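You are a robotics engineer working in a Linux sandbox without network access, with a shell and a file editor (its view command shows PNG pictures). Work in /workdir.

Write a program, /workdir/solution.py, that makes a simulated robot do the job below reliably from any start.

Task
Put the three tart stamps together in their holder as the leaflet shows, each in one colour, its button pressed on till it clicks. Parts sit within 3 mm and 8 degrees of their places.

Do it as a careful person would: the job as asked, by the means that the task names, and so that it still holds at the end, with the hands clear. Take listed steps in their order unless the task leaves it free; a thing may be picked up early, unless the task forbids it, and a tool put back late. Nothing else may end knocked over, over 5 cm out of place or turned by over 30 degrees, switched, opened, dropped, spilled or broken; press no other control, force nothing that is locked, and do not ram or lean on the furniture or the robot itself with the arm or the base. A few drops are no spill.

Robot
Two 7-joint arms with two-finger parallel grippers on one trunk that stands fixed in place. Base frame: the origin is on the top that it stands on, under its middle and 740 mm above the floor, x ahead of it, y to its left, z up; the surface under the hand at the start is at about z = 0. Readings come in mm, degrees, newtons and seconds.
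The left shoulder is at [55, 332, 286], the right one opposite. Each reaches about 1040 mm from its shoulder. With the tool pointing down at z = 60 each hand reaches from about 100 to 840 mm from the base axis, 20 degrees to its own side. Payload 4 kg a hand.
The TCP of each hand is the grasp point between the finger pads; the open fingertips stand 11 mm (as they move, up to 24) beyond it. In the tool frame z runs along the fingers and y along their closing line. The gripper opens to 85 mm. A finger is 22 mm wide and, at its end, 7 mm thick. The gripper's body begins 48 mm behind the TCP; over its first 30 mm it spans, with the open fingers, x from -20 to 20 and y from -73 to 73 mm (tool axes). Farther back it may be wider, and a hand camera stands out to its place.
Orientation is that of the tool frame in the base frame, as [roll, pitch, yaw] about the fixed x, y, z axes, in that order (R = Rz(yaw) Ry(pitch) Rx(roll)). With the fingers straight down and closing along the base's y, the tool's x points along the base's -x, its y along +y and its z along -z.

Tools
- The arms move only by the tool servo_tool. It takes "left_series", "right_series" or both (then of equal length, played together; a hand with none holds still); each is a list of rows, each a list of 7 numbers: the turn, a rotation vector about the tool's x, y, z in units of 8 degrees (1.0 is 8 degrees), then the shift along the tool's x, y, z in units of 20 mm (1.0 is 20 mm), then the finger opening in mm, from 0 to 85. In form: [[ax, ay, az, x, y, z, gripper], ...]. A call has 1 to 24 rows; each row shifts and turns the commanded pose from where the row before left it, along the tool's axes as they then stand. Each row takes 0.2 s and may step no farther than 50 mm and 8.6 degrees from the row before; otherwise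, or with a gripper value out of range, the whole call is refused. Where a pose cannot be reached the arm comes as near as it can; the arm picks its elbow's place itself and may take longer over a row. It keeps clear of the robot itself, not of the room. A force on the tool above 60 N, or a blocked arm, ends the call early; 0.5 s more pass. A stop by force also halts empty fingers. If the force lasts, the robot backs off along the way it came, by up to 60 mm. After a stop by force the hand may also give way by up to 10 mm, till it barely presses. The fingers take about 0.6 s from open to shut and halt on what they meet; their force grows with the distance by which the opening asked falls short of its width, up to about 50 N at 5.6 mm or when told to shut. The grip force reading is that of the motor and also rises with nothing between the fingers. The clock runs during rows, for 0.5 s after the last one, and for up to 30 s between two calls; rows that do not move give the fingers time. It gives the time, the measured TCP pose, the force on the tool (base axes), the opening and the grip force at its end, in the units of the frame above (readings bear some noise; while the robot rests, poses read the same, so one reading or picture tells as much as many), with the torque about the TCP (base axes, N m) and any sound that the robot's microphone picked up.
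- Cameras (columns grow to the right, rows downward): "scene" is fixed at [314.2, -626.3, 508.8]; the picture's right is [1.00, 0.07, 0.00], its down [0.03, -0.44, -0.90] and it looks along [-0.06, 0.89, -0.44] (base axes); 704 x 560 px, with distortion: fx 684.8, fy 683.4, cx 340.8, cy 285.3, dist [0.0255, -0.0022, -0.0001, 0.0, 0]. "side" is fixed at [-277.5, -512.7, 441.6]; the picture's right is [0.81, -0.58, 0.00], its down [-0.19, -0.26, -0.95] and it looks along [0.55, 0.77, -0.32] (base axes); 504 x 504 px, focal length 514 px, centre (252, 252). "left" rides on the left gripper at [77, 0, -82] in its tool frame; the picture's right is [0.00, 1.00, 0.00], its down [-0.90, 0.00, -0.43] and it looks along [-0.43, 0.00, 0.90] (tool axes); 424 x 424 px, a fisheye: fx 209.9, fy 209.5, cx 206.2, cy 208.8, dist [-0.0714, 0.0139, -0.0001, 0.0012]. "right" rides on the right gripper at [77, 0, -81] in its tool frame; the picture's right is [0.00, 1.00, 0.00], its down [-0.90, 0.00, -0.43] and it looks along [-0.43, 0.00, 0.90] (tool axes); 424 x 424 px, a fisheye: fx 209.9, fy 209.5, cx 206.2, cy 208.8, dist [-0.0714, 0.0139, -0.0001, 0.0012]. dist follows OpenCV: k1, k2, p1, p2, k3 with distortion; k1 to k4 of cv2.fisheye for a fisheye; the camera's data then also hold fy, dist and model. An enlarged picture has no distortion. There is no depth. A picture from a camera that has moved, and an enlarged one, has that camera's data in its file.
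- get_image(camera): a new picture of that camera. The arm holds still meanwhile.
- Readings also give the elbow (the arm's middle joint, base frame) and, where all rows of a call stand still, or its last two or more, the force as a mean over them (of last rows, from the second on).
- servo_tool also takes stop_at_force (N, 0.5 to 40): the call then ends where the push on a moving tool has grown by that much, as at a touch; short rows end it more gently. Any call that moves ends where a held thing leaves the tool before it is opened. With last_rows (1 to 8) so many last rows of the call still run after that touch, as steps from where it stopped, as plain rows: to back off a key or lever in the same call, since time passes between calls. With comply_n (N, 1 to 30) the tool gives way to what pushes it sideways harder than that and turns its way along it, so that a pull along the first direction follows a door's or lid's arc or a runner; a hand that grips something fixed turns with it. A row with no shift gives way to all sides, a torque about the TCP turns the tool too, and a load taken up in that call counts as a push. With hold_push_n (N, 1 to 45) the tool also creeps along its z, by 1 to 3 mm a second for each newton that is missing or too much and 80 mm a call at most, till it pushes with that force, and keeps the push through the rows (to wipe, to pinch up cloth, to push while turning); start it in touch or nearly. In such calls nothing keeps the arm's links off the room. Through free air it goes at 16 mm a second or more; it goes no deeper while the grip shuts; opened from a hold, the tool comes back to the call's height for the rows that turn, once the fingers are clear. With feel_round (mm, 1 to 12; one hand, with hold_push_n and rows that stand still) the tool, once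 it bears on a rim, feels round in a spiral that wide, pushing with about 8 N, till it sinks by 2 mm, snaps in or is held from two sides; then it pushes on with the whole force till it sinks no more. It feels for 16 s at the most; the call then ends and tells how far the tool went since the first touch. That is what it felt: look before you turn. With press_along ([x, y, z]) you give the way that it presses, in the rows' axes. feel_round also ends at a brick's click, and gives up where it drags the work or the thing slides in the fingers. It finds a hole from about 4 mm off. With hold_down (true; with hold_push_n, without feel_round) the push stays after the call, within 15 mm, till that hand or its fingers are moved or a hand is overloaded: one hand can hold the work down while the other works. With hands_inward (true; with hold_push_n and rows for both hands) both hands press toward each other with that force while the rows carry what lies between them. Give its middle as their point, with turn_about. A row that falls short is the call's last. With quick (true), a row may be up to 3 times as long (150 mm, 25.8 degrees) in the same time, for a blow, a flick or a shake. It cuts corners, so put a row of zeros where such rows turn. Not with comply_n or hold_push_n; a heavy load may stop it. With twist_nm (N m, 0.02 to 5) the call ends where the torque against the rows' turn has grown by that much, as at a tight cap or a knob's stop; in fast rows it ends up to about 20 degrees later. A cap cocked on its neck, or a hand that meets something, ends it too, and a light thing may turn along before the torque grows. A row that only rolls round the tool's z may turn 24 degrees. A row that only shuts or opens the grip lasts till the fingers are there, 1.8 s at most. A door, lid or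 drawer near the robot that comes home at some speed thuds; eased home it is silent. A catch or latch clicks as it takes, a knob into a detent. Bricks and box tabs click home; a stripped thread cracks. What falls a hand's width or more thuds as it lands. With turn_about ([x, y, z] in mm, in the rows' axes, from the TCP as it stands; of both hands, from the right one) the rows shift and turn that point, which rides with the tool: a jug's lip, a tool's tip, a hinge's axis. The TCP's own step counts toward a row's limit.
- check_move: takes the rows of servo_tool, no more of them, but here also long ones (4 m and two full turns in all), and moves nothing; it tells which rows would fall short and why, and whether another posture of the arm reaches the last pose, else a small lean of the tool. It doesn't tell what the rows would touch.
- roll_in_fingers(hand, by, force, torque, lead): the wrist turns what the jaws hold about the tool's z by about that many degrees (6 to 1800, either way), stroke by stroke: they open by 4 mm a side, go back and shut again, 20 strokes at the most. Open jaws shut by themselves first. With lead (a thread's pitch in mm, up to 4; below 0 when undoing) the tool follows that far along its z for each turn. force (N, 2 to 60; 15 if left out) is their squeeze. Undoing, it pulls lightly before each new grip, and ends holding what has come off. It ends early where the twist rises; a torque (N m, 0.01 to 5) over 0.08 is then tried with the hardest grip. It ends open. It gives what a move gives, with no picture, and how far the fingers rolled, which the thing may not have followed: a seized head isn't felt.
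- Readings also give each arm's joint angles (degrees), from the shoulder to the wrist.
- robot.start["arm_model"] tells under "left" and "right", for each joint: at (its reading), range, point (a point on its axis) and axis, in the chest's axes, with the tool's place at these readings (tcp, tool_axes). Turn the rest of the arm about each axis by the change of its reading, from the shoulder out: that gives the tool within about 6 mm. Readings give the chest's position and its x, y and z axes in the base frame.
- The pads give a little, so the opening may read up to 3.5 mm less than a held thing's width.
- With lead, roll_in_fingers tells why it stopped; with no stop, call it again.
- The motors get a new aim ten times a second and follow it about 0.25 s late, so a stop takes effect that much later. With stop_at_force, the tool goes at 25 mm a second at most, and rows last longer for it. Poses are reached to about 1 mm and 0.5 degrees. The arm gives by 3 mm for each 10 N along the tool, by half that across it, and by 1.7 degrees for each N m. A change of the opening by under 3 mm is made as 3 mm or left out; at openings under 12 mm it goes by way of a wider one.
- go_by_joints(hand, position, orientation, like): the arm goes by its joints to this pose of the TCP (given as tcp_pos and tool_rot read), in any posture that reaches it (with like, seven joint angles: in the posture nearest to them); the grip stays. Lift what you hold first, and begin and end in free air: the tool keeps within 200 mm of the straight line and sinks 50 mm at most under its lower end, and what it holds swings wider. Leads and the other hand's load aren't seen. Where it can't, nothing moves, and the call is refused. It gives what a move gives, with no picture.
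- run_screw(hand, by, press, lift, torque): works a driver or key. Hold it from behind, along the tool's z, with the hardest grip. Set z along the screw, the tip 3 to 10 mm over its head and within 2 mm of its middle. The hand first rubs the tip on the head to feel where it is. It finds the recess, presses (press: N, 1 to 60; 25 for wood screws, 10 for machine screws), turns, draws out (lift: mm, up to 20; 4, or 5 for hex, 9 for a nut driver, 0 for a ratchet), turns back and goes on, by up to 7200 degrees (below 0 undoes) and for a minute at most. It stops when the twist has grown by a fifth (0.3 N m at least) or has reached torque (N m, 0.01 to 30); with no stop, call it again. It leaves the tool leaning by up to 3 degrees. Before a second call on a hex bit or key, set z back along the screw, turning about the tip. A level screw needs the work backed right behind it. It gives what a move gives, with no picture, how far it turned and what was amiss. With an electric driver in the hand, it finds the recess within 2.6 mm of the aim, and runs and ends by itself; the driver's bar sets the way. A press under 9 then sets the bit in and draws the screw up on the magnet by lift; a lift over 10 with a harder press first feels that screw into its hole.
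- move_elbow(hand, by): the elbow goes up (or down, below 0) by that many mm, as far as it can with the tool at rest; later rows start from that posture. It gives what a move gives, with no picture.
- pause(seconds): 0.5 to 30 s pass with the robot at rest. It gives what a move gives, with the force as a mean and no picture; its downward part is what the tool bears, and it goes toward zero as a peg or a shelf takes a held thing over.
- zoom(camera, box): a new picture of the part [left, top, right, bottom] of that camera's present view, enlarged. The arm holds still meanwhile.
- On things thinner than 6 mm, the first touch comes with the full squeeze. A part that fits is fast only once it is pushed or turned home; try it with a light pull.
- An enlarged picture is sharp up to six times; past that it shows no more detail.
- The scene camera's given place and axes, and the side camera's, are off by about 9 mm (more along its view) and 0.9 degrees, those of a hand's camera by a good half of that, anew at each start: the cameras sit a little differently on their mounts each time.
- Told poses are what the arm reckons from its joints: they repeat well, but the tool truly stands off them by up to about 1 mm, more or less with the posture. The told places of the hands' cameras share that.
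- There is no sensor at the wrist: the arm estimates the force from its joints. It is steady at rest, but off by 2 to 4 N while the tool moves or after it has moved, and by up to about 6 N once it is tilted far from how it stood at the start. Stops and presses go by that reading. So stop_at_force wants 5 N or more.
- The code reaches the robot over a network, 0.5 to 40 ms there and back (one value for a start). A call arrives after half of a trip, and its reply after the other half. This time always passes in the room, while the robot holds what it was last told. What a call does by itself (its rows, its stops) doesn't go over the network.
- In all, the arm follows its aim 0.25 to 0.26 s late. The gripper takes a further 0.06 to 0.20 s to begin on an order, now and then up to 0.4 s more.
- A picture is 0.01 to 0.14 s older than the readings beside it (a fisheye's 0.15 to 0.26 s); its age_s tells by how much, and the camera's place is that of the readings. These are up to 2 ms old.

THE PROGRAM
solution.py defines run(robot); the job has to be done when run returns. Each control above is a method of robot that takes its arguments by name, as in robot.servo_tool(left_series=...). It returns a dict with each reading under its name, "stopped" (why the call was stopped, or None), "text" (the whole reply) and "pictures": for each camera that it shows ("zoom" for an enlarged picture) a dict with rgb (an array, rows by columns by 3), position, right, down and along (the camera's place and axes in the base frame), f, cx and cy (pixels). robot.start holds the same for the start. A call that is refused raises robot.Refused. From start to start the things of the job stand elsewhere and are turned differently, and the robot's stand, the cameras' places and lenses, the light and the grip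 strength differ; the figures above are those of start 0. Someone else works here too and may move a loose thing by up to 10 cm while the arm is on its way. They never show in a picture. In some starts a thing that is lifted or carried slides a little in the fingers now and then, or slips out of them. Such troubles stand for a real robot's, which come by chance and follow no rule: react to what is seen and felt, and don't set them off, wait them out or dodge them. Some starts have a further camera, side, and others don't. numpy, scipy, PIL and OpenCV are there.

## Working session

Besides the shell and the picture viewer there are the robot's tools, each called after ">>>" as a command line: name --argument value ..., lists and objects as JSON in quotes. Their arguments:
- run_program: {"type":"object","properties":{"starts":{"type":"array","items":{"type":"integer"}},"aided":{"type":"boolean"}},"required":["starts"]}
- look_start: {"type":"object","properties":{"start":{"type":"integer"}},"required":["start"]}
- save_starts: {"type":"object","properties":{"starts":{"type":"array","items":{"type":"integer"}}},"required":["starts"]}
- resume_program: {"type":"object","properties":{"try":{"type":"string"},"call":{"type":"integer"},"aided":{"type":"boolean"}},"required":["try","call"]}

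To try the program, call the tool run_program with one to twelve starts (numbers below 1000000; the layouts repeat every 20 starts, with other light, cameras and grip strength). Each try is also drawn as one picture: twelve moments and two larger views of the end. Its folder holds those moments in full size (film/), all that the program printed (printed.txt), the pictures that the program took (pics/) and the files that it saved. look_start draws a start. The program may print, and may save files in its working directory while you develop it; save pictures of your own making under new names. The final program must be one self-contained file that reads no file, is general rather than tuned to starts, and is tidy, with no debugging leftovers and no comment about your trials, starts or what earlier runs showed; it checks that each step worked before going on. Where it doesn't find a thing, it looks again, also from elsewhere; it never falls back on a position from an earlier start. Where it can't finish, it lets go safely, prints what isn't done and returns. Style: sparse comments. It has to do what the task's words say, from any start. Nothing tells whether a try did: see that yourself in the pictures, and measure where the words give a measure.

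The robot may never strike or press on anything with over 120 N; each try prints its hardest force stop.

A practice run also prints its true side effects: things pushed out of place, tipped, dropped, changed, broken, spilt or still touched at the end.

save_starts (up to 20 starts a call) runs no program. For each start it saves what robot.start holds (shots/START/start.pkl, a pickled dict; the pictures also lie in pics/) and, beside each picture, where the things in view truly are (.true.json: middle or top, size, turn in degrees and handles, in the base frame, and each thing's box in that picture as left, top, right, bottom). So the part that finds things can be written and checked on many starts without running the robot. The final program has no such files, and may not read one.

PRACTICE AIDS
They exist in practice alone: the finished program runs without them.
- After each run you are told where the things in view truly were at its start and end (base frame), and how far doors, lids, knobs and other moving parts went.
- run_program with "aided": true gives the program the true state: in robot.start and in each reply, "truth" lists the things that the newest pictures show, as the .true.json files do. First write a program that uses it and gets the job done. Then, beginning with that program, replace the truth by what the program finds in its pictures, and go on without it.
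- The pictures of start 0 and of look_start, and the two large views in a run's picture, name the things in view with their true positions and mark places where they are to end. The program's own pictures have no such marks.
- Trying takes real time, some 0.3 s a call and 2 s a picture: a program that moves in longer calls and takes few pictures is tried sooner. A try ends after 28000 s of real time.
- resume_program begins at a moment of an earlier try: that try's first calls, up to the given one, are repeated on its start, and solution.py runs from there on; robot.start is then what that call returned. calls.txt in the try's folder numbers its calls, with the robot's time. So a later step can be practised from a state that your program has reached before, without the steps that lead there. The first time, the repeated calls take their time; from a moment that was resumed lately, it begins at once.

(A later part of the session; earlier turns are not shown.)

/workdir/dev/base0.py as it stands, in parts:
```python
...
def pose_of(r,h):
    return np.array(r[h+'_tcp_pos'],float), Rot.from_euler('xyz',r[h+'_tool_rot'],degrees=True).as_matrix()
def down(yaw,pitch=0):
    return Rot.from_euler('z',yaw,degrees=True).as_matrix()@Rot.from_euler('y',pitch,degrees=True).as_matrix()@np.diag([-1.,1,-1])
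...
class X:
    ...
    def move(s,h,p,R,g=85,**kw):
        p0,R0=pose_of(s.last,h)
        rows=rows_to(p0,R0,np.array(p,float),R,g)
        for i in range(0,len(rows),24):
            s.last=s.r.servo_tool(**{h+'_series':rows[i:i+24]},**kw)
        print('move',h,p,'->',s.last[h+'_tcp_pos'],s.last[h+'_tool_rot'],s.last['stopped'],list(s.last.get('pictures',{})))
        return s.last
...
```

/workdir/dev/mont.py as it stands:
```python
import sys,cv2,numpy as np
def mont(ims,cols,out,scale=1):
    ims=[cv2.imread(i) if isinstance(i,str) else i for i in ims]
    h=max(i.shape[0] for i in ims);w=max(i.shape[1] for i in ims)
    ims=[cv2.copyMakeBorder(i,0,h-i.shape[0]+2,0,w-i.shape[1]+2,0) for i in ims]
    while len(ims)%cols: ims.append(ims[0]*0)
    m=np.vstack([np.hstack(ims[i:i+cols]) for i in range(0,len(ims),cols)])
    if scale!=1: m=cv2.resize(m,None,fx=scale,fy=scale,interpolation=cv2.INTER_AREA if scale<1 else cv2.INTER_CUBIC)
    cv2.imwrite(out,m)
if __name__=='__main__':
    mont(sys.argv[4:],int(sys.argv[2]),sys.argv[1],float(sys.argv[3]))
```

```bash
cd /workdir; cd runs/004*; grep -v position printed.txt | cut -c1-200 | head -70;  python3 ../../dev/mont.py ../../tmp/a.png 4 1 env0.png env1.png H?.png H2_?.png H3_1.png; python3 ../../dev/mont.py ../../tmp/b.png 4 1 opl?.png obu?.png gsh?.png osh?.png ysh?.png spr?.png;  python3 ../../dev/mont.py ../../tmp/c.png 3 1 fing*.png;python3 ../../dev/mont.py ../../tmp/d.png 3 0.8 sf*.png
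```

```text
move left [300, 380, 300] -> [300.3, 380.9, 300.3] [-179.8, -0.2, -179.9] None []
move right [330, 0, 300] -> [329.1, -0.3, 299.7] [179.8, 0.1, -180.0] None []
move right [330, 0, 300] -> [331.1, 0.2, 300.3] [179.9, -45.1, 180.0] None []
move right [330, 0, 300] -> [328.8, 0.9, 300.5] [-179.9, 30.1, 120.4] None []
move right [330, 0, 300] -> [330.1, 0.0, 299.8] [-179.8, 0.0, 179.8] None []
move right [233.6685428  137.         209.49320519] -> [233.3, 137.9, 209.4] [179.8, -10.0, 180.0] None []
[63.0, 33.2, -1.4, 80.1, -8.8, 71.2, 118.9]
move right [234.6        106.86231595 167.228     ] -> [235.1, 107.1, 167.1] [-179.8, -0.1, -120.0] None []
[59.3, 30.8, -13.4, 93.4, 8.4, 56.9, 164.3]
move right [269.4        106.86231595 167.228     ] -> [268.9, 105.6, 167.0] [-179.9, 0.3, -60.4] None []
[31.8, 85.4, -117.8, 90.2, 84.9, 117.6, 175.4]
move right [247.5        129.20577137 113.06      ] -> [248.4, 129.6, 112.5] [-179.9, -0.2, -119.8] None []
[30.6, 77.2, -96.0, 90.5, 77.0, 95.7, 117.9]
move right [217.2   137.    167.228] -> [217.1, 137.4, 167.4] [180.0, 0.0, 179.7] None []
[33.6, 67.4, -92.5, 87.6, 67.4, 93.1, 57.5]
move right [234.6        167.13768405 167.228     ] -> [234.9, 167.8, 168.0] [-179.8, -0.1, 119.9] None []
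[36.3, 63.1, -82.7, 79.9, 62.1, 88.1, 6.1]
move right [np.float64(234.8), np.float64(167.4), 150] -> [234.7, 167.5, 149.9] [-179.8, 0.0, 120.1] None []
move right [326, 109, 150] -> [326.1, 109.1, 149.8] [179.7, 0.0, -179.7] None []
move right [326, 109, 110] -> [325.4, 109.2, 109.8] [-179.7, -0.2, 179.6] None []
move right [np.float64(325.9), np.float64(109.0), 150] -> [325.7, 108.7, 150.4] [-179.8, -0.2, 179.6] None []
move right [326, 109, 150] -> [325.4, 108.9, 150.1] [179.8, 0.2, -110.0] None []
move right [326, 109, 110] -> [326.5, 109.0, 110.4] [-179.9, -0.2, -110.1] None []
move right [np.float64(326.3), np.float64(108.6), 150] -> [326.3, 108.6, 151.0] [-179.9, -0.1, -110.1] None []
move right [335, 53, 150] -> [335.2, 52.5, 149.4] [-179.8, 0.2, -109.7] None []
move right [335, 53, 70] -> [335.2, 53.5, 69.1] [-179.8, -0.1, -110.1] None []
move right [np.float64(335.1), np.float64(53.5), 150] -> [334.7, 53.1, 150.6] [-179.7, 0.0, -110.1] None []
move right [335, 53, 150] -> [335.6, 53.7, 148.9] [-179.8, -0.1, 179.8] None []
move right [335, 53, 70] -> [334.0, 53.6, 72.7] [179.4, -0.2, -179.5] None []
move right [np.float64(334.1), np.float64(53.6), 150] -> [333.9, 53.8, 148.4] [179.7, -0.2, -179.6] None []
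move right [330, -63, 150] -> [329.3, -63.2, 149.7] [-180.0, 0.1, -180.0] None []
move right [330, -63, 70] -> [329.8, -62.8, 69.5] [-179.8, -0.1, 180.0] None []
move right [np.float64(329.9), np.float64(-63.0), 150] -> [330.5, -63.0, 150.9] [180.0, 0.0, 179.9] None []
move right [330, -63, 150] -> [330.1, -62.5, 149.8] [179.8, -0.2, -110.2] None []
move right [330, -63, 70] -> [329.4, -63.5, 69.9] [-179.9, 0.1, -110.0] None []
move right [np.float64(330.6), np.float64(-63.4), 150] -> [330.2, -63.5, 150.5] [-179.9, 0.2, -110.0] None []
move right [402, -106, 150] -> [401.8, -105.8, 149.3] [179.8, -0.3, -110.0] None []
move right [402, -106, 70] -> [402.8, -105.7, 70.2] [-179.7, 0.1, -110.0] None []
move right [np.float64(402.8), np.float64(-105.7), 150] -> [402.6, -105.6, 150.9] [-179.7, 0.3, -110.0] None []
move right [402, -106, 150] -> [402.2, -106.2, 149.1] [-179.8, 0.1, 180.0] None []
move right [402, -106, 70] -> [400.6, -105.2, 70.1] [180.0, -0.2, -179.9] None []
move right [np.float64(400.9), np.float64(-105.6), 150] -> [401.8, -105.8, 150.6] [179.8, -0.1, -179.9] None []
move right [151, 51, 150] -> [150.7, 51.3, 150.2] [179.9, -0.4, -90.0] None []
move right [151, 51, 70] -> [150.9, 51.4, 69.9] [179.8, 0.0, -90.2] None []
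move right [np.float64(150.9), np.float64(51.4), 150] -> [151.0, 51.1, 150.1] [179.8, 0.1, -90.2] None []
move right [151, 51, 150] -> [149.3, 49.8, 149.7] [-179.7, 0.1, -31.8] None []
move right [151, 51, 70] -> [148.1, 49.0, 145.8] [-179.7, 0.0, -31.4] None []
move right [np.float64(148.2), np.float64(49.0), 150] -> [148.2, 48.7, 150.3] [-179.6, 0.0, -31.4] None []
move right [113, 132, 150] -> [146.0, 50.7, 150.0] [-179.7, 0.0, -31.4] None []
move right [113, 132, 70] -> [144.1, 53.2, 146.6] [-179.4, -0.5, -31.4] None []
move right [np.float64(143.9), np.float64(53.1), 150] -> [143.9, 52.9, 150.5] [-179.3, -0.4, -31.4] None []
move right [113, 132, 150] -> [112.2, 131.7, 149.1] [180.0, 0.2, -89.9] None []
move right [113, 132, 70] -> [113.4, 132.1, 69.7] [-180.0, -0.1, -89.9] None []
move right [113, 132, 250] -> [113.6, 131.6, 250.4] [179.9, 0.0, -89.8] None []
move right [330, 0, 250] -> [329.5, -0.9, 249.8] [179.8, -0.2, 179.9] None []
85 [329.1  -0.8 249.6] 85.1 0.1 93.1
43 [329.1  -0.8 249.4] 43.2 0.1 94.8
27 [329.1  -0.8 249.4] 27.1 0.1 96.4
14 [329.1  -0.8 249.4] 14.0 0.1 97.9
8 [329.1  -0.8 249.4] 8.5 0.1 99.3
0 [329.1  -0.8 249.4] 0.0 39.7 100.8
```

View /workdir/tmp/a.png

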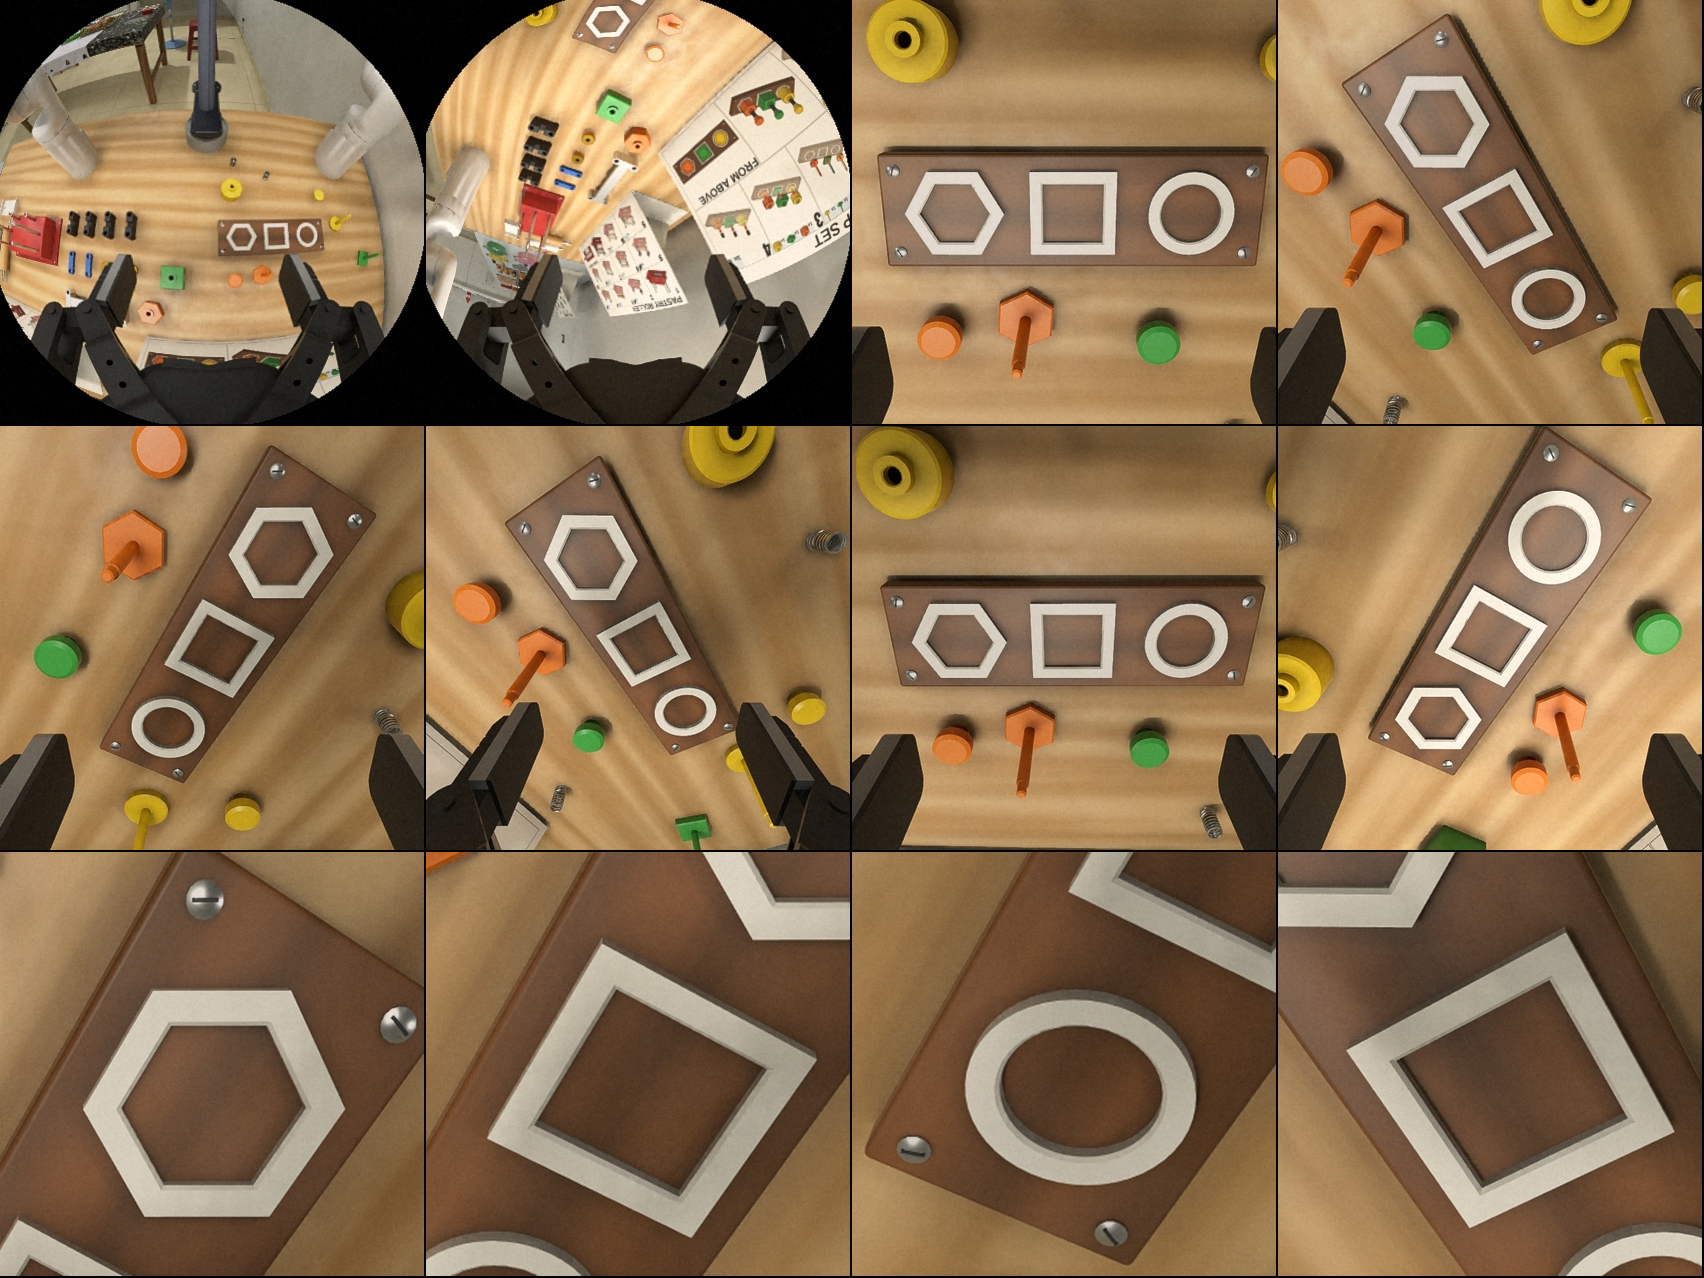

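View /workdir/tmp/b.png

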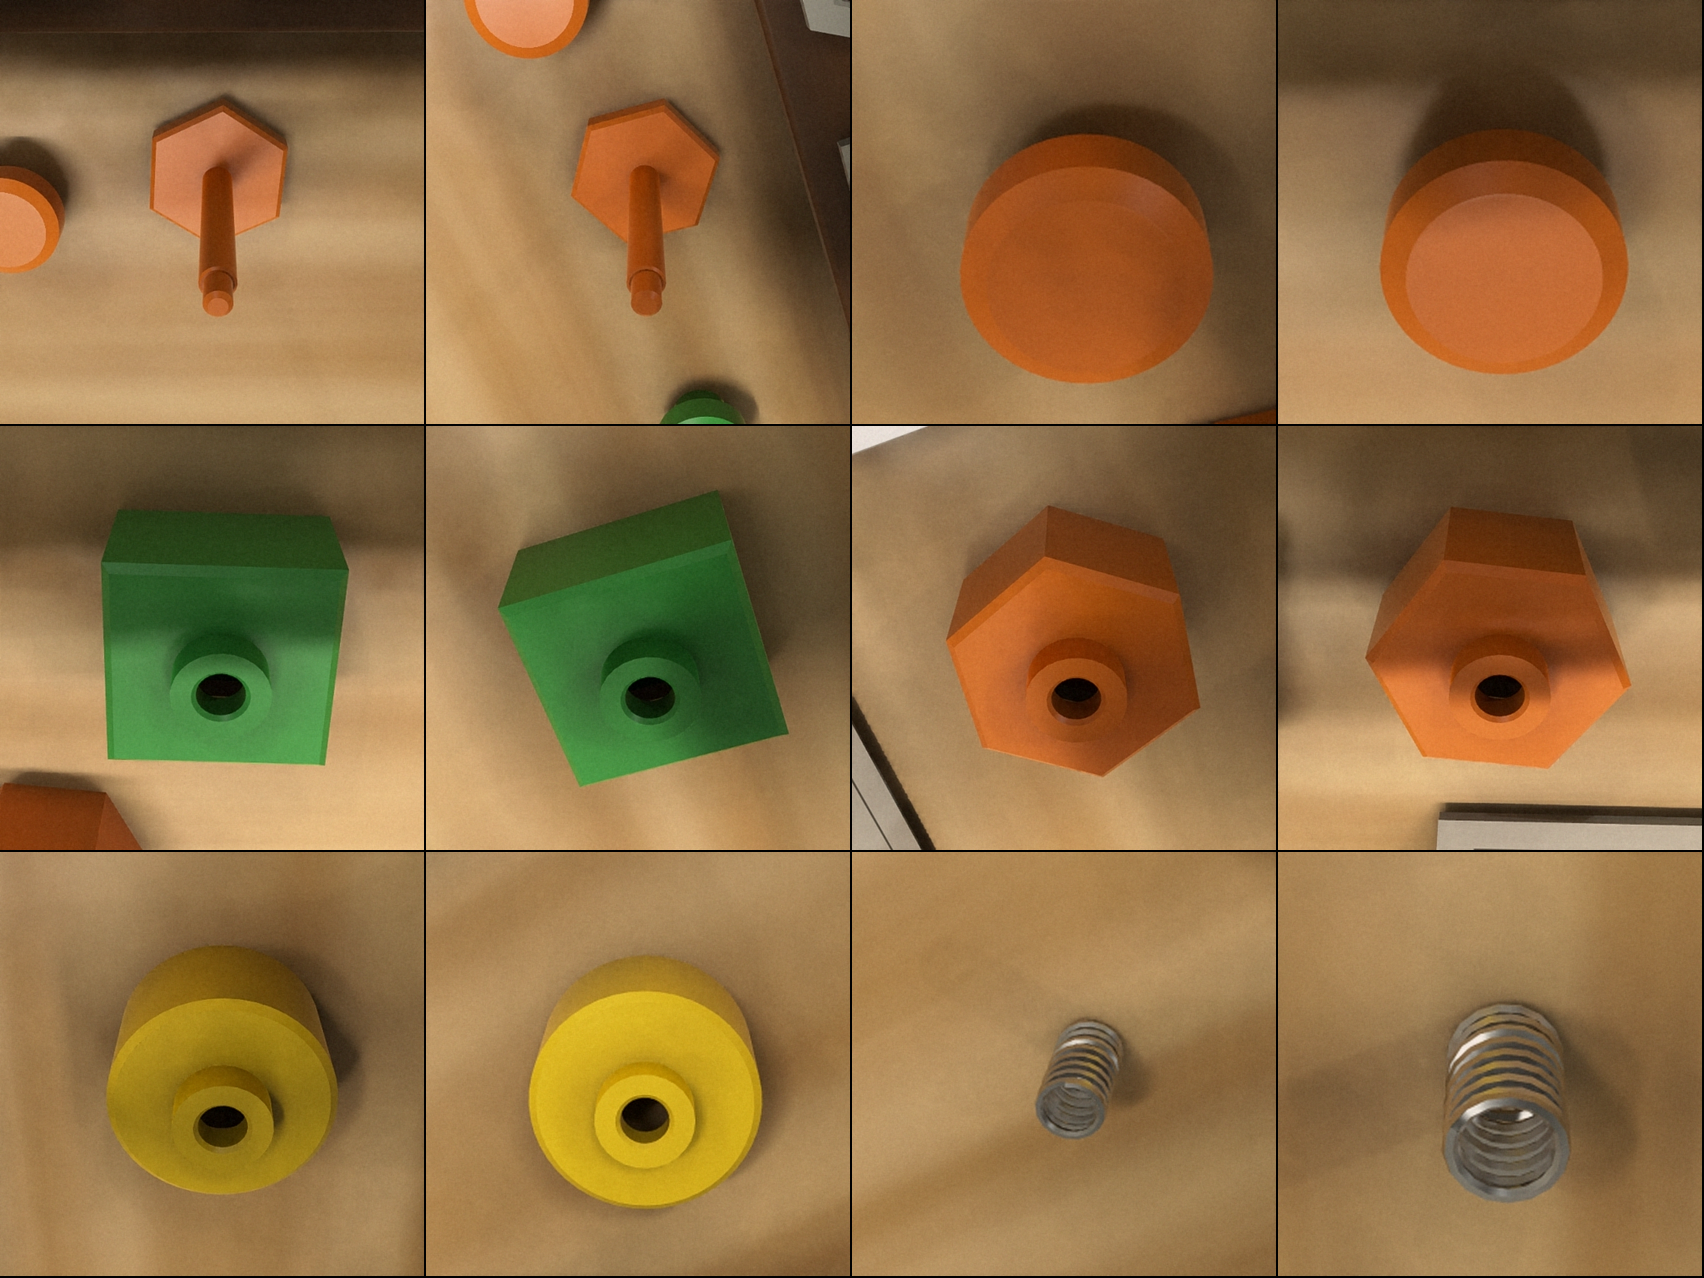

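View /workdir/tmp/c.png

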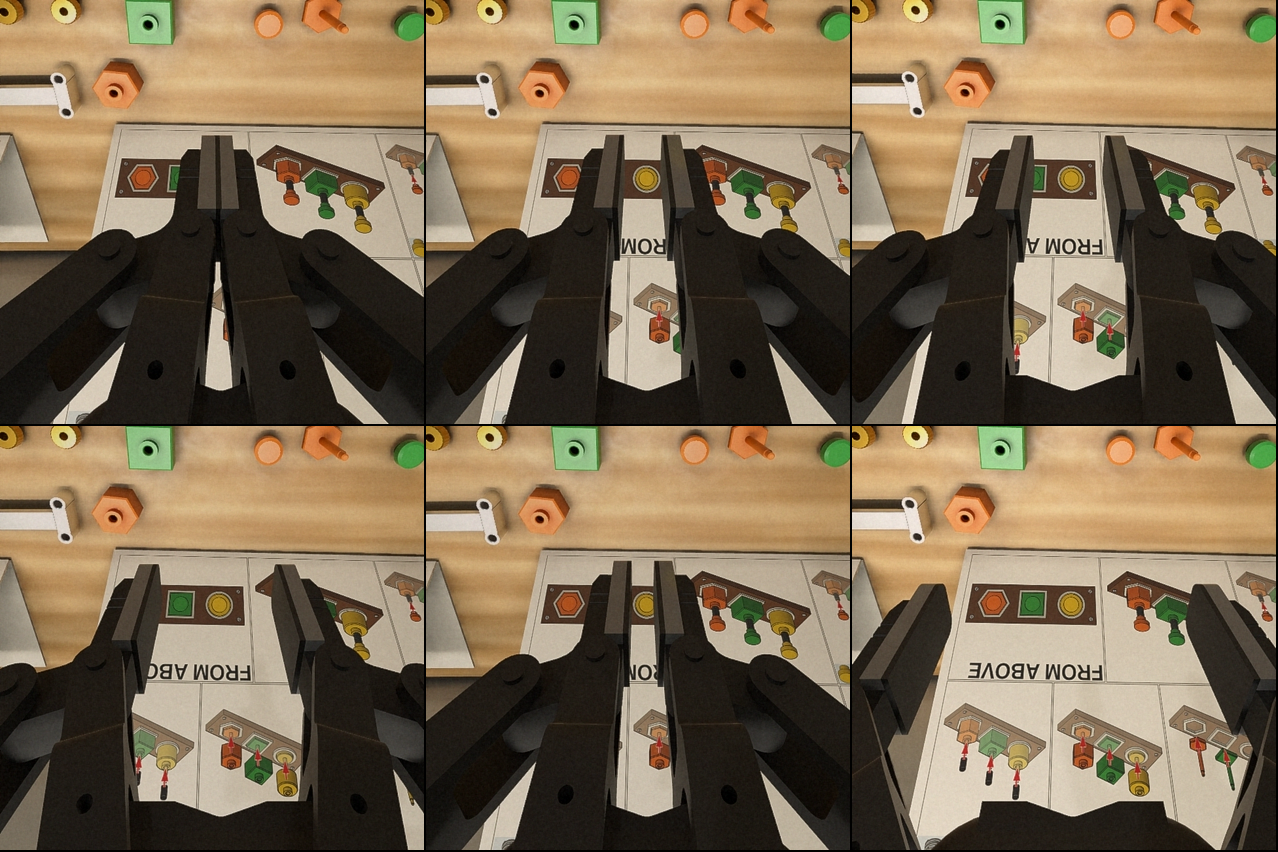

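View /workdir/tmp/d.png

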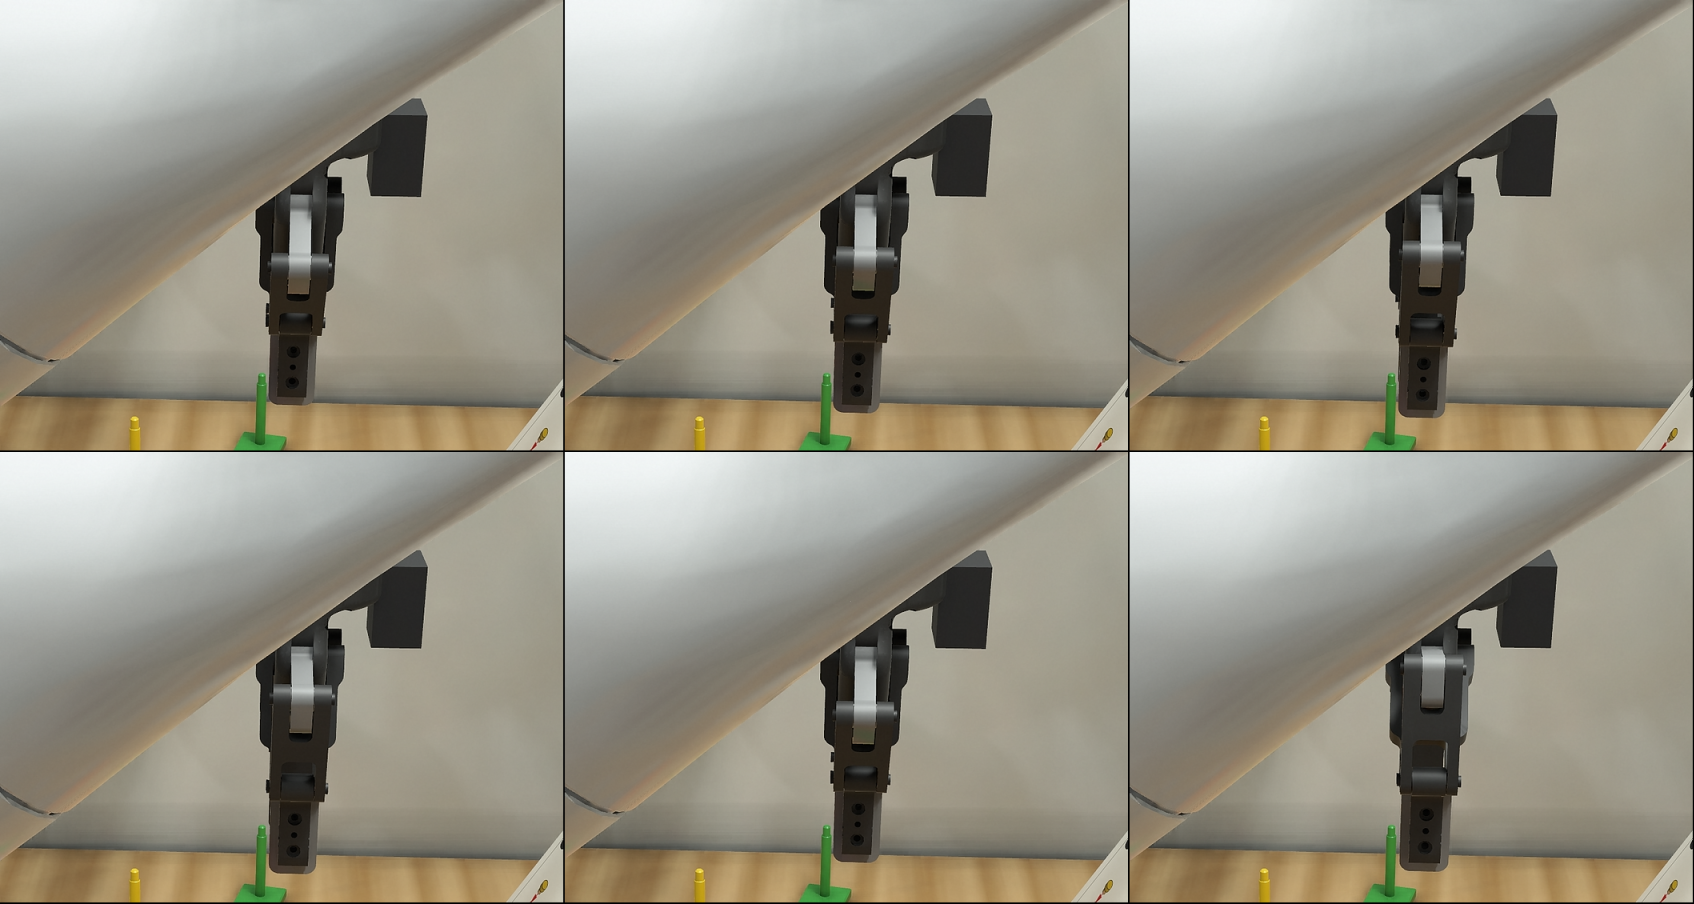

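```bash
cd /workdir; cat dev/base0.py > solution.py; cat >> solution.py <<'E'
def run(robot):
    x=X(robot)
    np.set_printoptions(precision=2,suppress=True)
    def show(tag,h='right'):
        r=x.last; print(tag,r['time'],r[h+'_tcp_pos'],r[h+'_tool_rot'],r[h+'_contact_force'],r[h+'_joint angles'])
    def step(d,n=1,h='right',hold=0):
        p,R=pose_of(x.last,h)
        x.last=robot.servo_tool(**{h+'_series':[[0,0,0,*map(float,R.T@np.array(d,float)/20/n),85]]*n+[[0,0,0,0,0,0,85]]*hold}); show(str(d),h)
    x.move('left',[300,380,300],down(0,0))
    x.move('right',[250,130,250],down(-90,0))
    x.move('right',[250,130,140],down(-90,0)); show('a')
    for i in range(3): x.last=robot.pause(seconds=0.5); show('pause')
    for i in range(2): step([0,0,0])
    for d in ([.2,0,0],[-.2,0,0],[0,.3,0],[0,-.3,0],[0,0,-.3],[0,0,.3]):
        for i in range(5): step(d)
    for d in ([1,0,0],[-1,0,0],[0,1,0],[0,-1,0],[3,0,0],[-3,0,0]):
        for i in range(2): step(d)
    for i in range(8): step([0,0,-4],2)
    step([0,0,32],2)
    for k in range(3):
        step([0,0,-32],8); step([0,0,32],8)
    for k in range(3):
        T=np.array([250+10*k,130-10*k,130.])
        for i in range(6):
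            x.move('right',T,down(-90,0))
E
```

```text
(no output)
```

>>> run_program --starts '[0]' --aided true

```text
start 0: the program ran to its end; ended at 75 s after 83 calls; force stops 0; side effects: none; picture: runs/005_start0/film.png
truly, at the start (base frame, mm): yellow stamp plunger middle [226.0, 303.0, 34.0], turned -106.0 degrees; yellow stamp shell middle [151.0, 51.0, 17.0], turned 164.0 degrees; stamp spring middle [419.0, 256.0, 11.0], turned 87.0 degrees; green stamp plunger middle [319.0, 389.0, 34.0], turned 167.0 degrees; green stamp shell middle [330.0, -63.0, 17.0], turned -92.0 degrees; stamp spring middle [80.0, 60.0, 11.0], turned 15.0 degrees; orange stamp plunger middle [326.0, 109.0, 34.0], turned 176.0 degrees; orange stamp shell middle [402.0, -106.0, 17.0], turned -37.0 degrees; stamp spring middle [113.0, 132.0, 11.0], turned -28.0 degrees; yellow stamp button middle [159.0, 260.0, 10.0], turned 113.0 degrees; green stamp button middle [338.0, 196.0, 10.0], turned -6.0 degrees; orange stamp button middle [335.0, 53.0, 10.0], turned 125.0 degrees; tart stamp leaflet middle [560.0, 87.0, 133.0], turned -92.0 degrees; brass thumb nut middle [320.0, -147.0, 9.0], turned -90.0 degrees; bearing block middle [230.0, -154.0, 15.0], turned -90.0 degrees; brass thumb nut middle [320.0, -205.0, 9.0], turned -90.0 degrees
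truly, at the end (base frame, mm): yellow stamp plunger middle [226.0, 303.0, 34.0], turned -106.0 degrees; yellow stamp shell middle [151.0, 51.0, 17.0], turned 164.0 degrees; stamp spring middle [419.0, 256.0, 11.0], turned 87.0 degrees; green stamp plunger middle [319.0, 389.0, 34.0], turned 167.0 degrees; green stamp shell middle [330.0, -63.0, 17.0], turned -92.0 degrees; stamp spring middle [80.0, 60.0, 11.0], turned 15.0 degrees; orange stamp plunger middle [326.0, 109.0, 34.0], turned 176.0 degrees; orange stamp shell middle [402.0, -106.0, 17.0], turned -37.0 degrees; stamp spring middle [113.0, 132.0, 11.0], turned -28.0 degrees; yellow stamp button middle [159.0, 260.0, 10.0], turned 113.0 degrees; green stamp button middle [338.0, 196.0, 10.0], turned -6.0 degrees; orange stamp button middle [335.0, 53.0, 10.0], turned 125.0 degrees; tart stamp leaflet middle [560.0, 87.0, 133.0], turned -92.0 degrees; brass thumb nut middle [320.0, -147.0, 9.0], turned -90.0 degrees; bearing block middle [230.0, -154.0, 15.0], turned -90.0 degrees; bearing block middle [230.0, -206.0, 15.0], turned -90.0 degrees
-179.9, -0.1, 90.2] [1.1, 0.7, 2.1] [75.7, 37.4, 13.3, 92.5, -10.5, 51.3, 31.7]
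[0, 0, -4] 47.9 [249.9, 130.4, 108.0] [-179.9, -0.1, 90.2] [0.7, 0.7, 2.3] [75.6, 37.7, 13.1, 92.8, -10.6, 50.6, 31.8]
[0, 0, 32] 48.8 [250.3, 130.0, 140.8] [-179.9, -0.3, 90.2] [0.2, -1.1, 0.0] [75.8, 34.9, 13.4, 90.8, -9.5, 55.1, 30.9]
[0, 0, -32] 50.9 [250.0, 130.5, 108.3] [-179.9, -0.1, 90.2] [2.0, 0.0, 1.5] [76.1, 37.8, 13.9, 92.7, -11.1, 50.8, 32.2]
[0, 0, 32] 53.0 [249.9, 130.0, 140.6] [-179.9, -0.2, 90.2] [0.0, 1.3, 0.4] [76.2, 35.0, 14.1, 90.9, -10.0, 55.2, 31.3]
[0, 0, -32] 55.2 [249.5, 130.1, 108.2] [-179.9, -0.1, 90.2] [0.1, -0.7, 2.9] [75.6, 37.7, 13.1, 92.9, -10.6, 50.6, 31.8]
[0, 0, 32] 57.3 [250.1, 130.2, 140.4] [-179.9, -0.2, 90.2] [-0.9, 0.7, 0.3] [75.8, 35.0, 13.4, 90.8, -9.5, 55.2, 30.9]
[0, 0, -32] 59.4 [250.1, 129.9, 108.4] [-179.9, -0.1, 90.2] [-0.6, 1.2, 2.7] [76.0, 37.7, 13.9, 92.8, -11.1, 50.7, 32.3]
[0, 0, 32] 61.6 [250.5, 130.5, 140.5] [-179.9, -0.2, 90.2] [0.9, -0.7, -0.1] [76.2, 35.0, 14.1, 90.8, -10.0, 55.2, 31.4]
move right [250. 130. 130.] -> [249.6, 129.7, 129.7] [-179.9, -0.1, 90.2] None []
move right [250. 130. 130.] -> [249.6, 129.7, 130.2] [-179.9, -0.2, 90.2] None []
move right [250. 130. 130.] -> [250.3, 130.5, 129.9] [179.7, 0.3, 89.9] None []
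move right [250. 130. 130.] -> [250.3, 130.2, 129.7] [179.7, -0.2, 89.9] None []
move right [250. 130. 130.] -> [250.0, 129.4, 130.2] [-179.7, -0.1, 89.9] None []
move right [250. 130. 130.] -> [250.0, 130.3, 130.4] [-179.8, 0.4, 89.9] None []
move right [260. 120. 130.] -> [259.9, 119.4, 129.8] [179.8, -0.2, 89.9] None []
move right [260. 120. 130.] -> [259.7, 121.1, 129.9] [-179.8, -0.2, 90.4] None []
move right [260. 120. 130.] -> [260.6, 119.6, 129.6] [179.7, 0.3, 89.8] None []
move right [260. 120. 130.] -> [259.3, 120.2, 130.8] [-179.8, -0.1, 89.9] None []
move right [260. 120. 130.] -> [260.4, 119.1, 129.6] [-179.7, -0.1, 89.9] None []
move right [260. 120. 130.] -> [259.7, 120.9, 130.7] [179.7, -0.2, 90.4] None []
move right [270. 110. 130.] -> [270.0, 109.7, 129.4] [179.8, 0.3, 89.8] None []
move right [270. 110. 130.] -> [270.1, 110.0, 130.7] [-179.9, 0.0, 90.0] None []
move right [270. 110. 130.] -> [270.0, 109.8, 129.5] [-179.9, 0.1, 89.9] None []
move right [270. 110. 130.] -> [270.0, 109.9, 129.7] [-179.9, 0.1, 89.9] None []
move right [270. 110. 130.] -> [270.0, 109.9, 129.6] [-179.9, 0.1, 89.9] None []
move right [270. 110. 130.] -> [270.0, 110.3, 130.8] [179.8, -0.3, 90.3] None []
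```

```bash
cd /workdir; cd runs/005*; cat printed.txt | cut -c1-200
```

```text
move left [300, 380, 300] -> [300.4, 380.3, 300.2] [-179.9, -0.1, -180.0] None []
move right [250, 130, 250] -> [250.1, 130.7, 249.3] [-180.0, 0.3, 89.7] None []
move right [250, 130, 140] -> [250.0, 129.3, 139.8] [-179.9, -0.1, 90.2] None []
a 5.4 [250.0, 129.3, 139.8] [-179.9, -0.1, 90.2] [2.1, 1.1, 3.2] [76.4, 35.1, 14.4, 90.9, -10.2, 55.3, 31.5]
pause 6.4 [249.7, 130.3, 140.6] [-179.9, -0.2, 90.2] [1.3, 1.3, 3.3] [76.5, 35.0, 14.4, 90.8, -10.2, 55.3, 31.5]
pause 7.4 [249.7, 130.3, 140.6] [-179.9, -0.2, 90.2] [1.1, 1.1, 3.3] [76.5, 35.0, 14.4, 90.8, -10.2, 55.3, 31.5]
pause 8.5 [249.7, 130.3, 140.6] [-179.9, -0.2, 90.2] [1.1, 1.2, 3.2] [76.5, 35.0, 14.4, 90.8, -10.2, 55.3, 31.5]
[0, 0, 0] 9.2 [249.7, 130.3, 140.6] [-179.9, -0.2, 90.2] [1.3, 1.2, 3.2] [76.5, 35.0, 14.4, 90.8, -10.2, 55.3, 31.5]
[0, 0, 0] 9.9 [249.7, 130.3, 140.6] [-179.9, -0.2, 90.2] [1.1, 1.3, 3.3] [76.5, 35.0, 14.4, 90.8, -10.2, 55.3, 31.5]
[0.2, 0, 0] 10.6 [249.7, 130.3, 140.6] [-179.9, -0.2, 90.2] [1.2, 1.1, 3.3] [76.5, 35.0, 14.4, 90.8, -10.2, 55.3, 31.5]
[0.2, 0, 0] 11.4 [250.8, 130.2, 140.5] [-179.9, -0.2, 90.2] [1.8, 1.0, 2.4] [76.3, 35.1, 14.4, 90.7, -10.2, 55.4, 31.6]
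[0.2, 0, 0] 12.1 [250.7, 130.2, 140.4] [-179.9, -0.2, 90.2] [1.9, 0.9, 2.3] [76.3, 35.1, 14.4, 90.7, -10.2, 55.4, 31.6]
[0.2, 0, 0] 12.8 [250.7, 130.2, 140.4] [-179.9, -0.2, 90.2] [1.8, 0.9, 2.3] [76.3, 35.1, 14.4, 90.7, -10.2, 55.4, 31.6]
[0.2, 0, 0] 13.6 [250.7, 130.2, 140.4] [-179.9, -0.2, 90.2] [1.8, 1.0, 2.4] [76.3, 35.1, 14.4, 90.7, -10.2, 55.4, 31.6]
[-0.2, 0, 0] 14.3 [250.7, 130.2, 140.4] [-179.9, -0.2, 90.2] [1.9, 0.9, 2.3] [76.3, 35.1, 14.4, 90.7, -10.2, 55.4, 31.6]
[-0.2, 0, 0] 15.0 [250.7, 130.2, 140.4] [-179.9, -0.2, 90.2] [1.8, 0.9, 2.3] [76.3, 35.1, 14.4, 90.7, -10.2, 55.4, 31.6]
[-0.2, 0, 0] 15.7 [250.7, 130.2, 140.4] [-179.9, -0.2, 90.2] [1.8, 0.9, 2.3] [76.3, 35.1, 14.4, 90.7, -10.2, 55.4, 31.6]
[-0.2, 0, 0] 16.5 [250.7, 130.2, 140.4] [-179.9, -0.2, 90.2] [1.8, 1.0, 2.4] [76.3, 35.1, 14.4, 90.7, -10.2, 55.4, 31.6]
[-0.2, 0, 0] 17.2 [249.6, 130.2, 140.4] [-179.9, -0.2, 90.2] [2.5, 1.6, 2.0] [76.5, 35.1, 14.4, 90.8, -10.2, 55.3, 31.4]
[0, 0.3, 0] 17.9 [249.7, 130.3, 140.6] [-179.9, -0.2, 90.2] [2.6, 1.6, 2.0] [76.4, 35.0, 14.4, 90.8, -10.2, 55.3, 31.5]
[0, 0.3, 0] 18.6 [249.7, 130.2, 140.5] [-179.9, -0.2, 90.2] [2.5, 1.6, 2.0] [76.4, 35.1, 14.4, 90.8, -10.2, 55.3, 31.5]
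[0, 0.3, 0] 19.4 [249.6, 131.3, 140.5] [-179.9, -0.2, 90.2] [2.7, 0.5, 1.7] [76.5, 35.2, 14.4, 90.6, -10.2, 55.4, 31.4]
[0, 0.3, 0] 20.1 [249.5, 131.2, 140.4] [-179.9, -0.2, 90.2] [2.6, 0.5, 1.5] [76.5, 35.2, 14.4, 90.6, -10.2, 55.4, 31.4]
[0, 0.3, 0] 20.8 [249.6, 131.2, 140.5] [-179.9, -0.2, 90.2] [2.7, 0.5, 1.7] [76.5, 35.2, 14.4, 90.6, -10.2, 55.4, 31.4]
[0, -0.3, 0] 21.6 [249.6, 131.2, 140.5] [-179.9, -0.2, 90.2] [2.8, 0.6, 1.7] [76.5, 35.2, 14.4, 90.6, -10.2, 55.4, 31.4]
[0, -0.3, 0] 22.3 [249.6, 131.2, 140.5] [-179.9, -0.2, 90.2] [2.6, 0.5, 1.7] [76.5, 35.2, 14.4, 90.6, -10.2, 55.4, 31.4]
[0, -0.3, 0] 23.0 [249.6, 131.2, 140.5] [-179.9, -0.2, 90.2] [2.7, 0.5, 1.6] [76.5, 35.2, 14.4, 90.6, -10.2, 55.4, 31.4]
[0, -0.3, 0] 23.7 [249.6, 130.1, 140.5] [-179.9, -0.2, 90.2] [3.3, 0.8, 1.9] [76.4, 35.1, 14.4, 90.8, -10.2, 55.3, 31.4]
[0, -0.3, 0] 24.5 [249.7, 130.2, 140.6] [-179.9, -0.2, 90.2] [3.3, 0.7, 1.8] [76.4, 35.1, 14.4, 90.8, -10.2, 55.3, 31.4]
[0, 0, -0.3] 25.2 [249.6, 130.2, 140.5] [-179.9, -0.2, 90.2] [3.2, 0.7, 1.8] [76.4, 35.1, 14.4, 90.8, -10.2, 55.3, 31.4]
[0, 0, -0.3] 25.9 [249.6, 130.2, 140.5] [-179.9, -0.2, 90.2] [3.3, 0.8, 1.8] [76.4, 35.1, 14.4, 90.8, -10.2, 55.3, 31.4]
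[0, 0, -0.3] 26.6 [249.7, 130.1, 139.5] [-179.9, -0.2, 90.2] [3.0, 0.1, 1.3] [76.4, 35.1, 14.3, 90.9, -10.2, 55.2, 31.5]
[0, 0, -0.3] 27.4 [249.7, 130.2, 139.6] [-179.9, -0.2, 90.2] [3.0, 0.2, 1.3] [76.4, 35.1, 14.3, 90.9, -10.2, 55.2, 31.5]
[0, 0, -0.3] 28.1 [249.8, 130.2, 139.6] [-179.9, -0.2, 90.2] [3.1, 0.3, 1.3] [76.4, 35.1, 14.3, 90.9, -10.2, 55.2, 31.5]
[0, 0, 0.3] 28.8 [249.8, 130.2, 139.6] [-179.9, -0.2, 90.2] [3.0, 0.3, 1.3] [76.4, 35.1, 14.3, 90.9, -10.2, 55.2, 31.5]
[0, 0, 0.3] 29.6 [249.8, 130.2, 139.6] [-179.9, -0.2, 90.2] [3.0, 0.2, 1.3] [76.4, 35.1, 14.3, 90.9, -10.2, 55.2, 31.5]
[0, 0, 0.3] 30.3 [249.7, 130.2, 139.6] [-179.9, -0.2, 90.2] [2.9, 0.2, 1.2] [76.4, 35.1, 14.3, 90.9, -10.2, 55.2, 31.5]
[0, 0, 0.3] 31.0 [249.7, 130.3, 140.6] [-179.9, -0.2, 90.2] [2.5, 0.7, 0.5] [76.4, 35.0, 14.4, 90.8, -10.2, 55.3, 31.4]
[0, 0, 0.3] 31.7 [249.7, 130.2, 140.5] [-179.9, -0.2, 90.2] [2.7, 0.8, 0.3] [76.4, 35.1, 14.4, 90.8, -10.2, 55.3, 31.4]
[1, 0, 0] 32.5 [250.8, 130.3, 140.3] [-179.9, -0.2, 90.2] [2.4, 1.3, 0.8] [76.3, 35.1, 14.3, 90.7, -10.2, 55.3, 31.5]
[1, 0, 0] 33.2 [252.0, 130.2, 140.3] [-179.9, -0.2, 90.2] [1.7, 0.5, 0.3] [76.2, 35.2, 14.3, 90.6, -10.2, 55.4, 31.6]
[-1, 0, 0] 33.9 [250.6, 130.1, 140.1] [-179.9, -0.2, 90.2] [2.9, 0.9, 0.9] [76.3, 35.1, 14.3, 90.7, -10.1, 55.3, 31.5]
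[-1, 0, 0] 34.6 [249.6, 129.9, 140.0] [-179.9, -0.2, 90.2] [2.7, 1.4, 1.1] [76.4, 35.1, 14.3, 90.8, -10.1, 55.3, 31.4]
[0, 1, 0] 35.4 [249.6, 131.3, 140.3] [-179.9, -0.2, 90.2] [2.4, 1.6, 1.5] [76.4, 35.2, 14.3, 90.6, -10.1, 55.4, 31.3]
[0, 1, 0] 36.1 [249.7, 132.3, 140.1] [-179.9, -0.2, 90.2] [2.3, -0.1, 1.5] [76.4, 35.3, 14.3, 90.4, -10.1, 55.5, 31.3]
[0, -1, 0] 36.8 [249.6, 131.3, 139.9] [-179.9, -0.2, 90.2] [1.2, 0.4, 0.9] [76.4, 35.2, 14.3, 90.6, -10.1, 55.3, 31.3]
[0, -1, 0] 37.5 [249.8, 130.1, 140.0] [-179.9, -0.2, 90.2] [0.3, 0.5, 0.9] [76.3, 35.1, 14.3, 90.8, -10.1, 55.2, 31.4]
[3, 0, 0] 38.3 [252.9, 130.6, 140.3] [-179.9, -0.2, 90.2] [-0.8, 0.4, 1.3] [76.0, 35.2, 14.2, 90.5, -10.1, 55.4, 31.7]
[3, 0, 0] 39.0 [256.6, 129.7, 140.0] [-179.9, -0.2, 90.2] [-0.8, 0.7, 0.9] [75.5, 35.3, 14.2, 90.3, -10.1, 55.5, 32.1]
[-3, 0, 0] 39.7 [252.7, 129.8, 140.1] [-179.9, -0.2, 90.2] [1.0, 0.2, 1.1] [75.9, 35.2, 14.1, 90.6, -10.0, 55.3, 31.7]
[-3, 0, 0] 40.5 [249.9, 129.4, 140.0] [-179.9, -0.2, 90.2] [0.2, 0.9, 1.3] [76.2, 35.0, 14.1, 90.9, -10.0, 55.2, 31.3]
[0, 0, -4] 41.4 [250.0, 130.0, 136.0] [-179.9, -0.1, 90.2] [0.5, 2.6, 2.9] [76.1, 35.4, 14.0, 91.0, -10.1, 54.7, 31.4]
[0, 0, -4] 42.3 [250.2, 130.3, 132.7] [-179.9, -0.2, 90.2] [2.3, 1.8, 2.9] [76.1, 35.7, 13.9, 91.3, -10.1, 54.1, 31.4]
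[0, 0, -4] 43.2 [250.1, 130.2, 128.5] [-179.9, -0.1, 90.2] [2.1, 0.7, 3.0] [76.0, 36.0, 13.8, 91.5, -10.2, 53.6, 31.5]
[0, 0, -4] 44.2 [250.3, 130.4, 124.7] [-179.9, -0.2, 90.2] [2.4, 0.7, 3.0] [75.9, 36.4, 13.6, 91.7, -10.3, 53.0, 31.5]
[0, 0, -4] 45.1 [250.1, 130.6, 120.0] [-179.9, -0.2, 90.2] [1.3, 1.9, 2.8] [75.8, 36.7, 13.5, 92.0, -10.4, 52.3, 31.6]
[0, 0, -4] 46.0 [250.3, 130.5, 116.6] [-179.9, -0.2, 90.2] [0.4, 0.4, 2.3] [75.8, 37.1, 13.4, 92.2, -10.4, 51.8, 31.6]
[0, 0, -4] 46.9 [249.8, 130.6, 112.4] [-179.9, -0.1, 90.2] [1.1, 0.7, 2.1] [75.7, 37.4, 13.3, 92.5, -10.5, 51.3, 31.7]
[0, 0, -4] 47.9 [249.9, 130.4, 108.0] [-179.9, -0.1, 90.2] [0.7, 0.7, 2.3] [75.6, 37.7, 13.1, 92.8, -10.6, 50.6, 31.8]
[0, 0, 32] 48.8 [250.3, 130.0, 140.8] [-179.9, -0.3, 90.2] [0.2, -1.1, 0.0] [75.8, 34.9, 13.4, 90.8, -9.5, 55.1, 30.9]
[0, 0, -32] 50.9 [250.0, 130.5, 108.3] [-179.9, -0.1, 90.2] [2.0, 0.0, 1.5] [76.1, 37.8, 13.9, 92.7, -11.1, 50.8, 32.2]
[0, 0, 32] 53.0 [249.9, 130.0, 140.6] [-179.9, -0.2, 90.2] [0.0, 1.3, 0.4] [76.2, 35.0, 14.1, 90.9, -10.0, 55.2, 31.3]
[0, 0, -32] 55.2 [249.5, 130.1, 108.2] [-179.9, -0.1, 90.2] [0.1, -0.7, 2.9] [75.6, 37.7, 13.1, 92.9, -10.6, 50.6, 31.8]
[0, 0, 32] 57.3 [250.1, 130.2, 140.4] [-179.9, -0.2, 90.2] [-0.9, 0.7, 0.3] [75.8, 35.0, 13.4, 90.8, -9.5, 55.2, 30.9]
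[0, 0, -32] 59.4 [250.1, 129.9, 108.4] [-179.9, -0.1, 90.2] [-0.6, 1.2, 2.7] [76.0, 37.7, 13.9, 92.8, -11.1, 50.7, 32.3]
[0, 0, 32] 61.6 [250.5, 130.5, 140.5] [-179.9, -0.2, 90.2] [0.9, -0.7, -0.1] [76.2, 35.0, 14.1, 90.8, -10.0, 55.2, 31.4]
move right [250. 130. 130.] -> [249.6, 129.7, 129.7] [-179.9, -0.1, 90.2] None []
move right [250. 130. 130.] -> [249.6, 129.7, 130.2] [-179.9, -0.2, 90.2] None []
move right [250. 130. 130.] -> [250.3, 130.5, 129.9] [179.7, 0.3, 89.9] None []
move right [250. 130. 130.] -> [250.3, 130.2, 129.7] [179.7, -0.2, 89.9] None []
move right [250. 130. 130.] -> [250.0, 129.4, 130.2] [-179.7, -0.1, 89.9] None []
move right [250. 130. 130.] -> [250.0, 130.3, 130.4] [-179.8, 0.4, 89.9] None []
move right [260. 120. 130.] -> [259.9, 119.4, 129.8] [179.8, -0.2, 89.9] None []
move right [260. 120. 130.] -> [259.7, 121.1, 129.9] [-179.8, -0.2, 90.4] None []
move right [260. 120. 130.] -> [260.6, 119.6, 129.6] [179.7, 0.3, 89.8] None []
move right [260. 120. 130.] -> [259.3, 120.2, 130.8] [-179.8, -0.1, 89.9] None []
move right [260. 120. 130.] -> [260.4, 119.1, 129.6] [-179.7, -0.1, 89.9] None []
move right [260. 120. 130.] -> [259.7, 120.9, 130.7] [179.7, -0.2, 90.4] None []
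move right [270. 110. 130.] -> [270.0, 109.7, 129.4] [179.8, 0.3, 89.8] None []
move right [270. 110. 130.] -> [270.1, 110.0, 130.7] [-179.9, 0.0, 90.0] None []
move right [270. 110. 130.] -> [270.0, 109.8, 129.5] [-179.9, 0.1, 89.9] None []
move right [270. 110. 130.] -> [270.0, 109.9, 129.7] [-179.9, 0.1, 89.9] None []
move right [270. 110. 130.] -> [270.0, 109.9, 129.6] [-179.9, 0.1, 89.9] None []
move right [270. 110. 130.] -> [270.0, 110.3, 130.8] [179.8, -0.3, 90.3] None []
```

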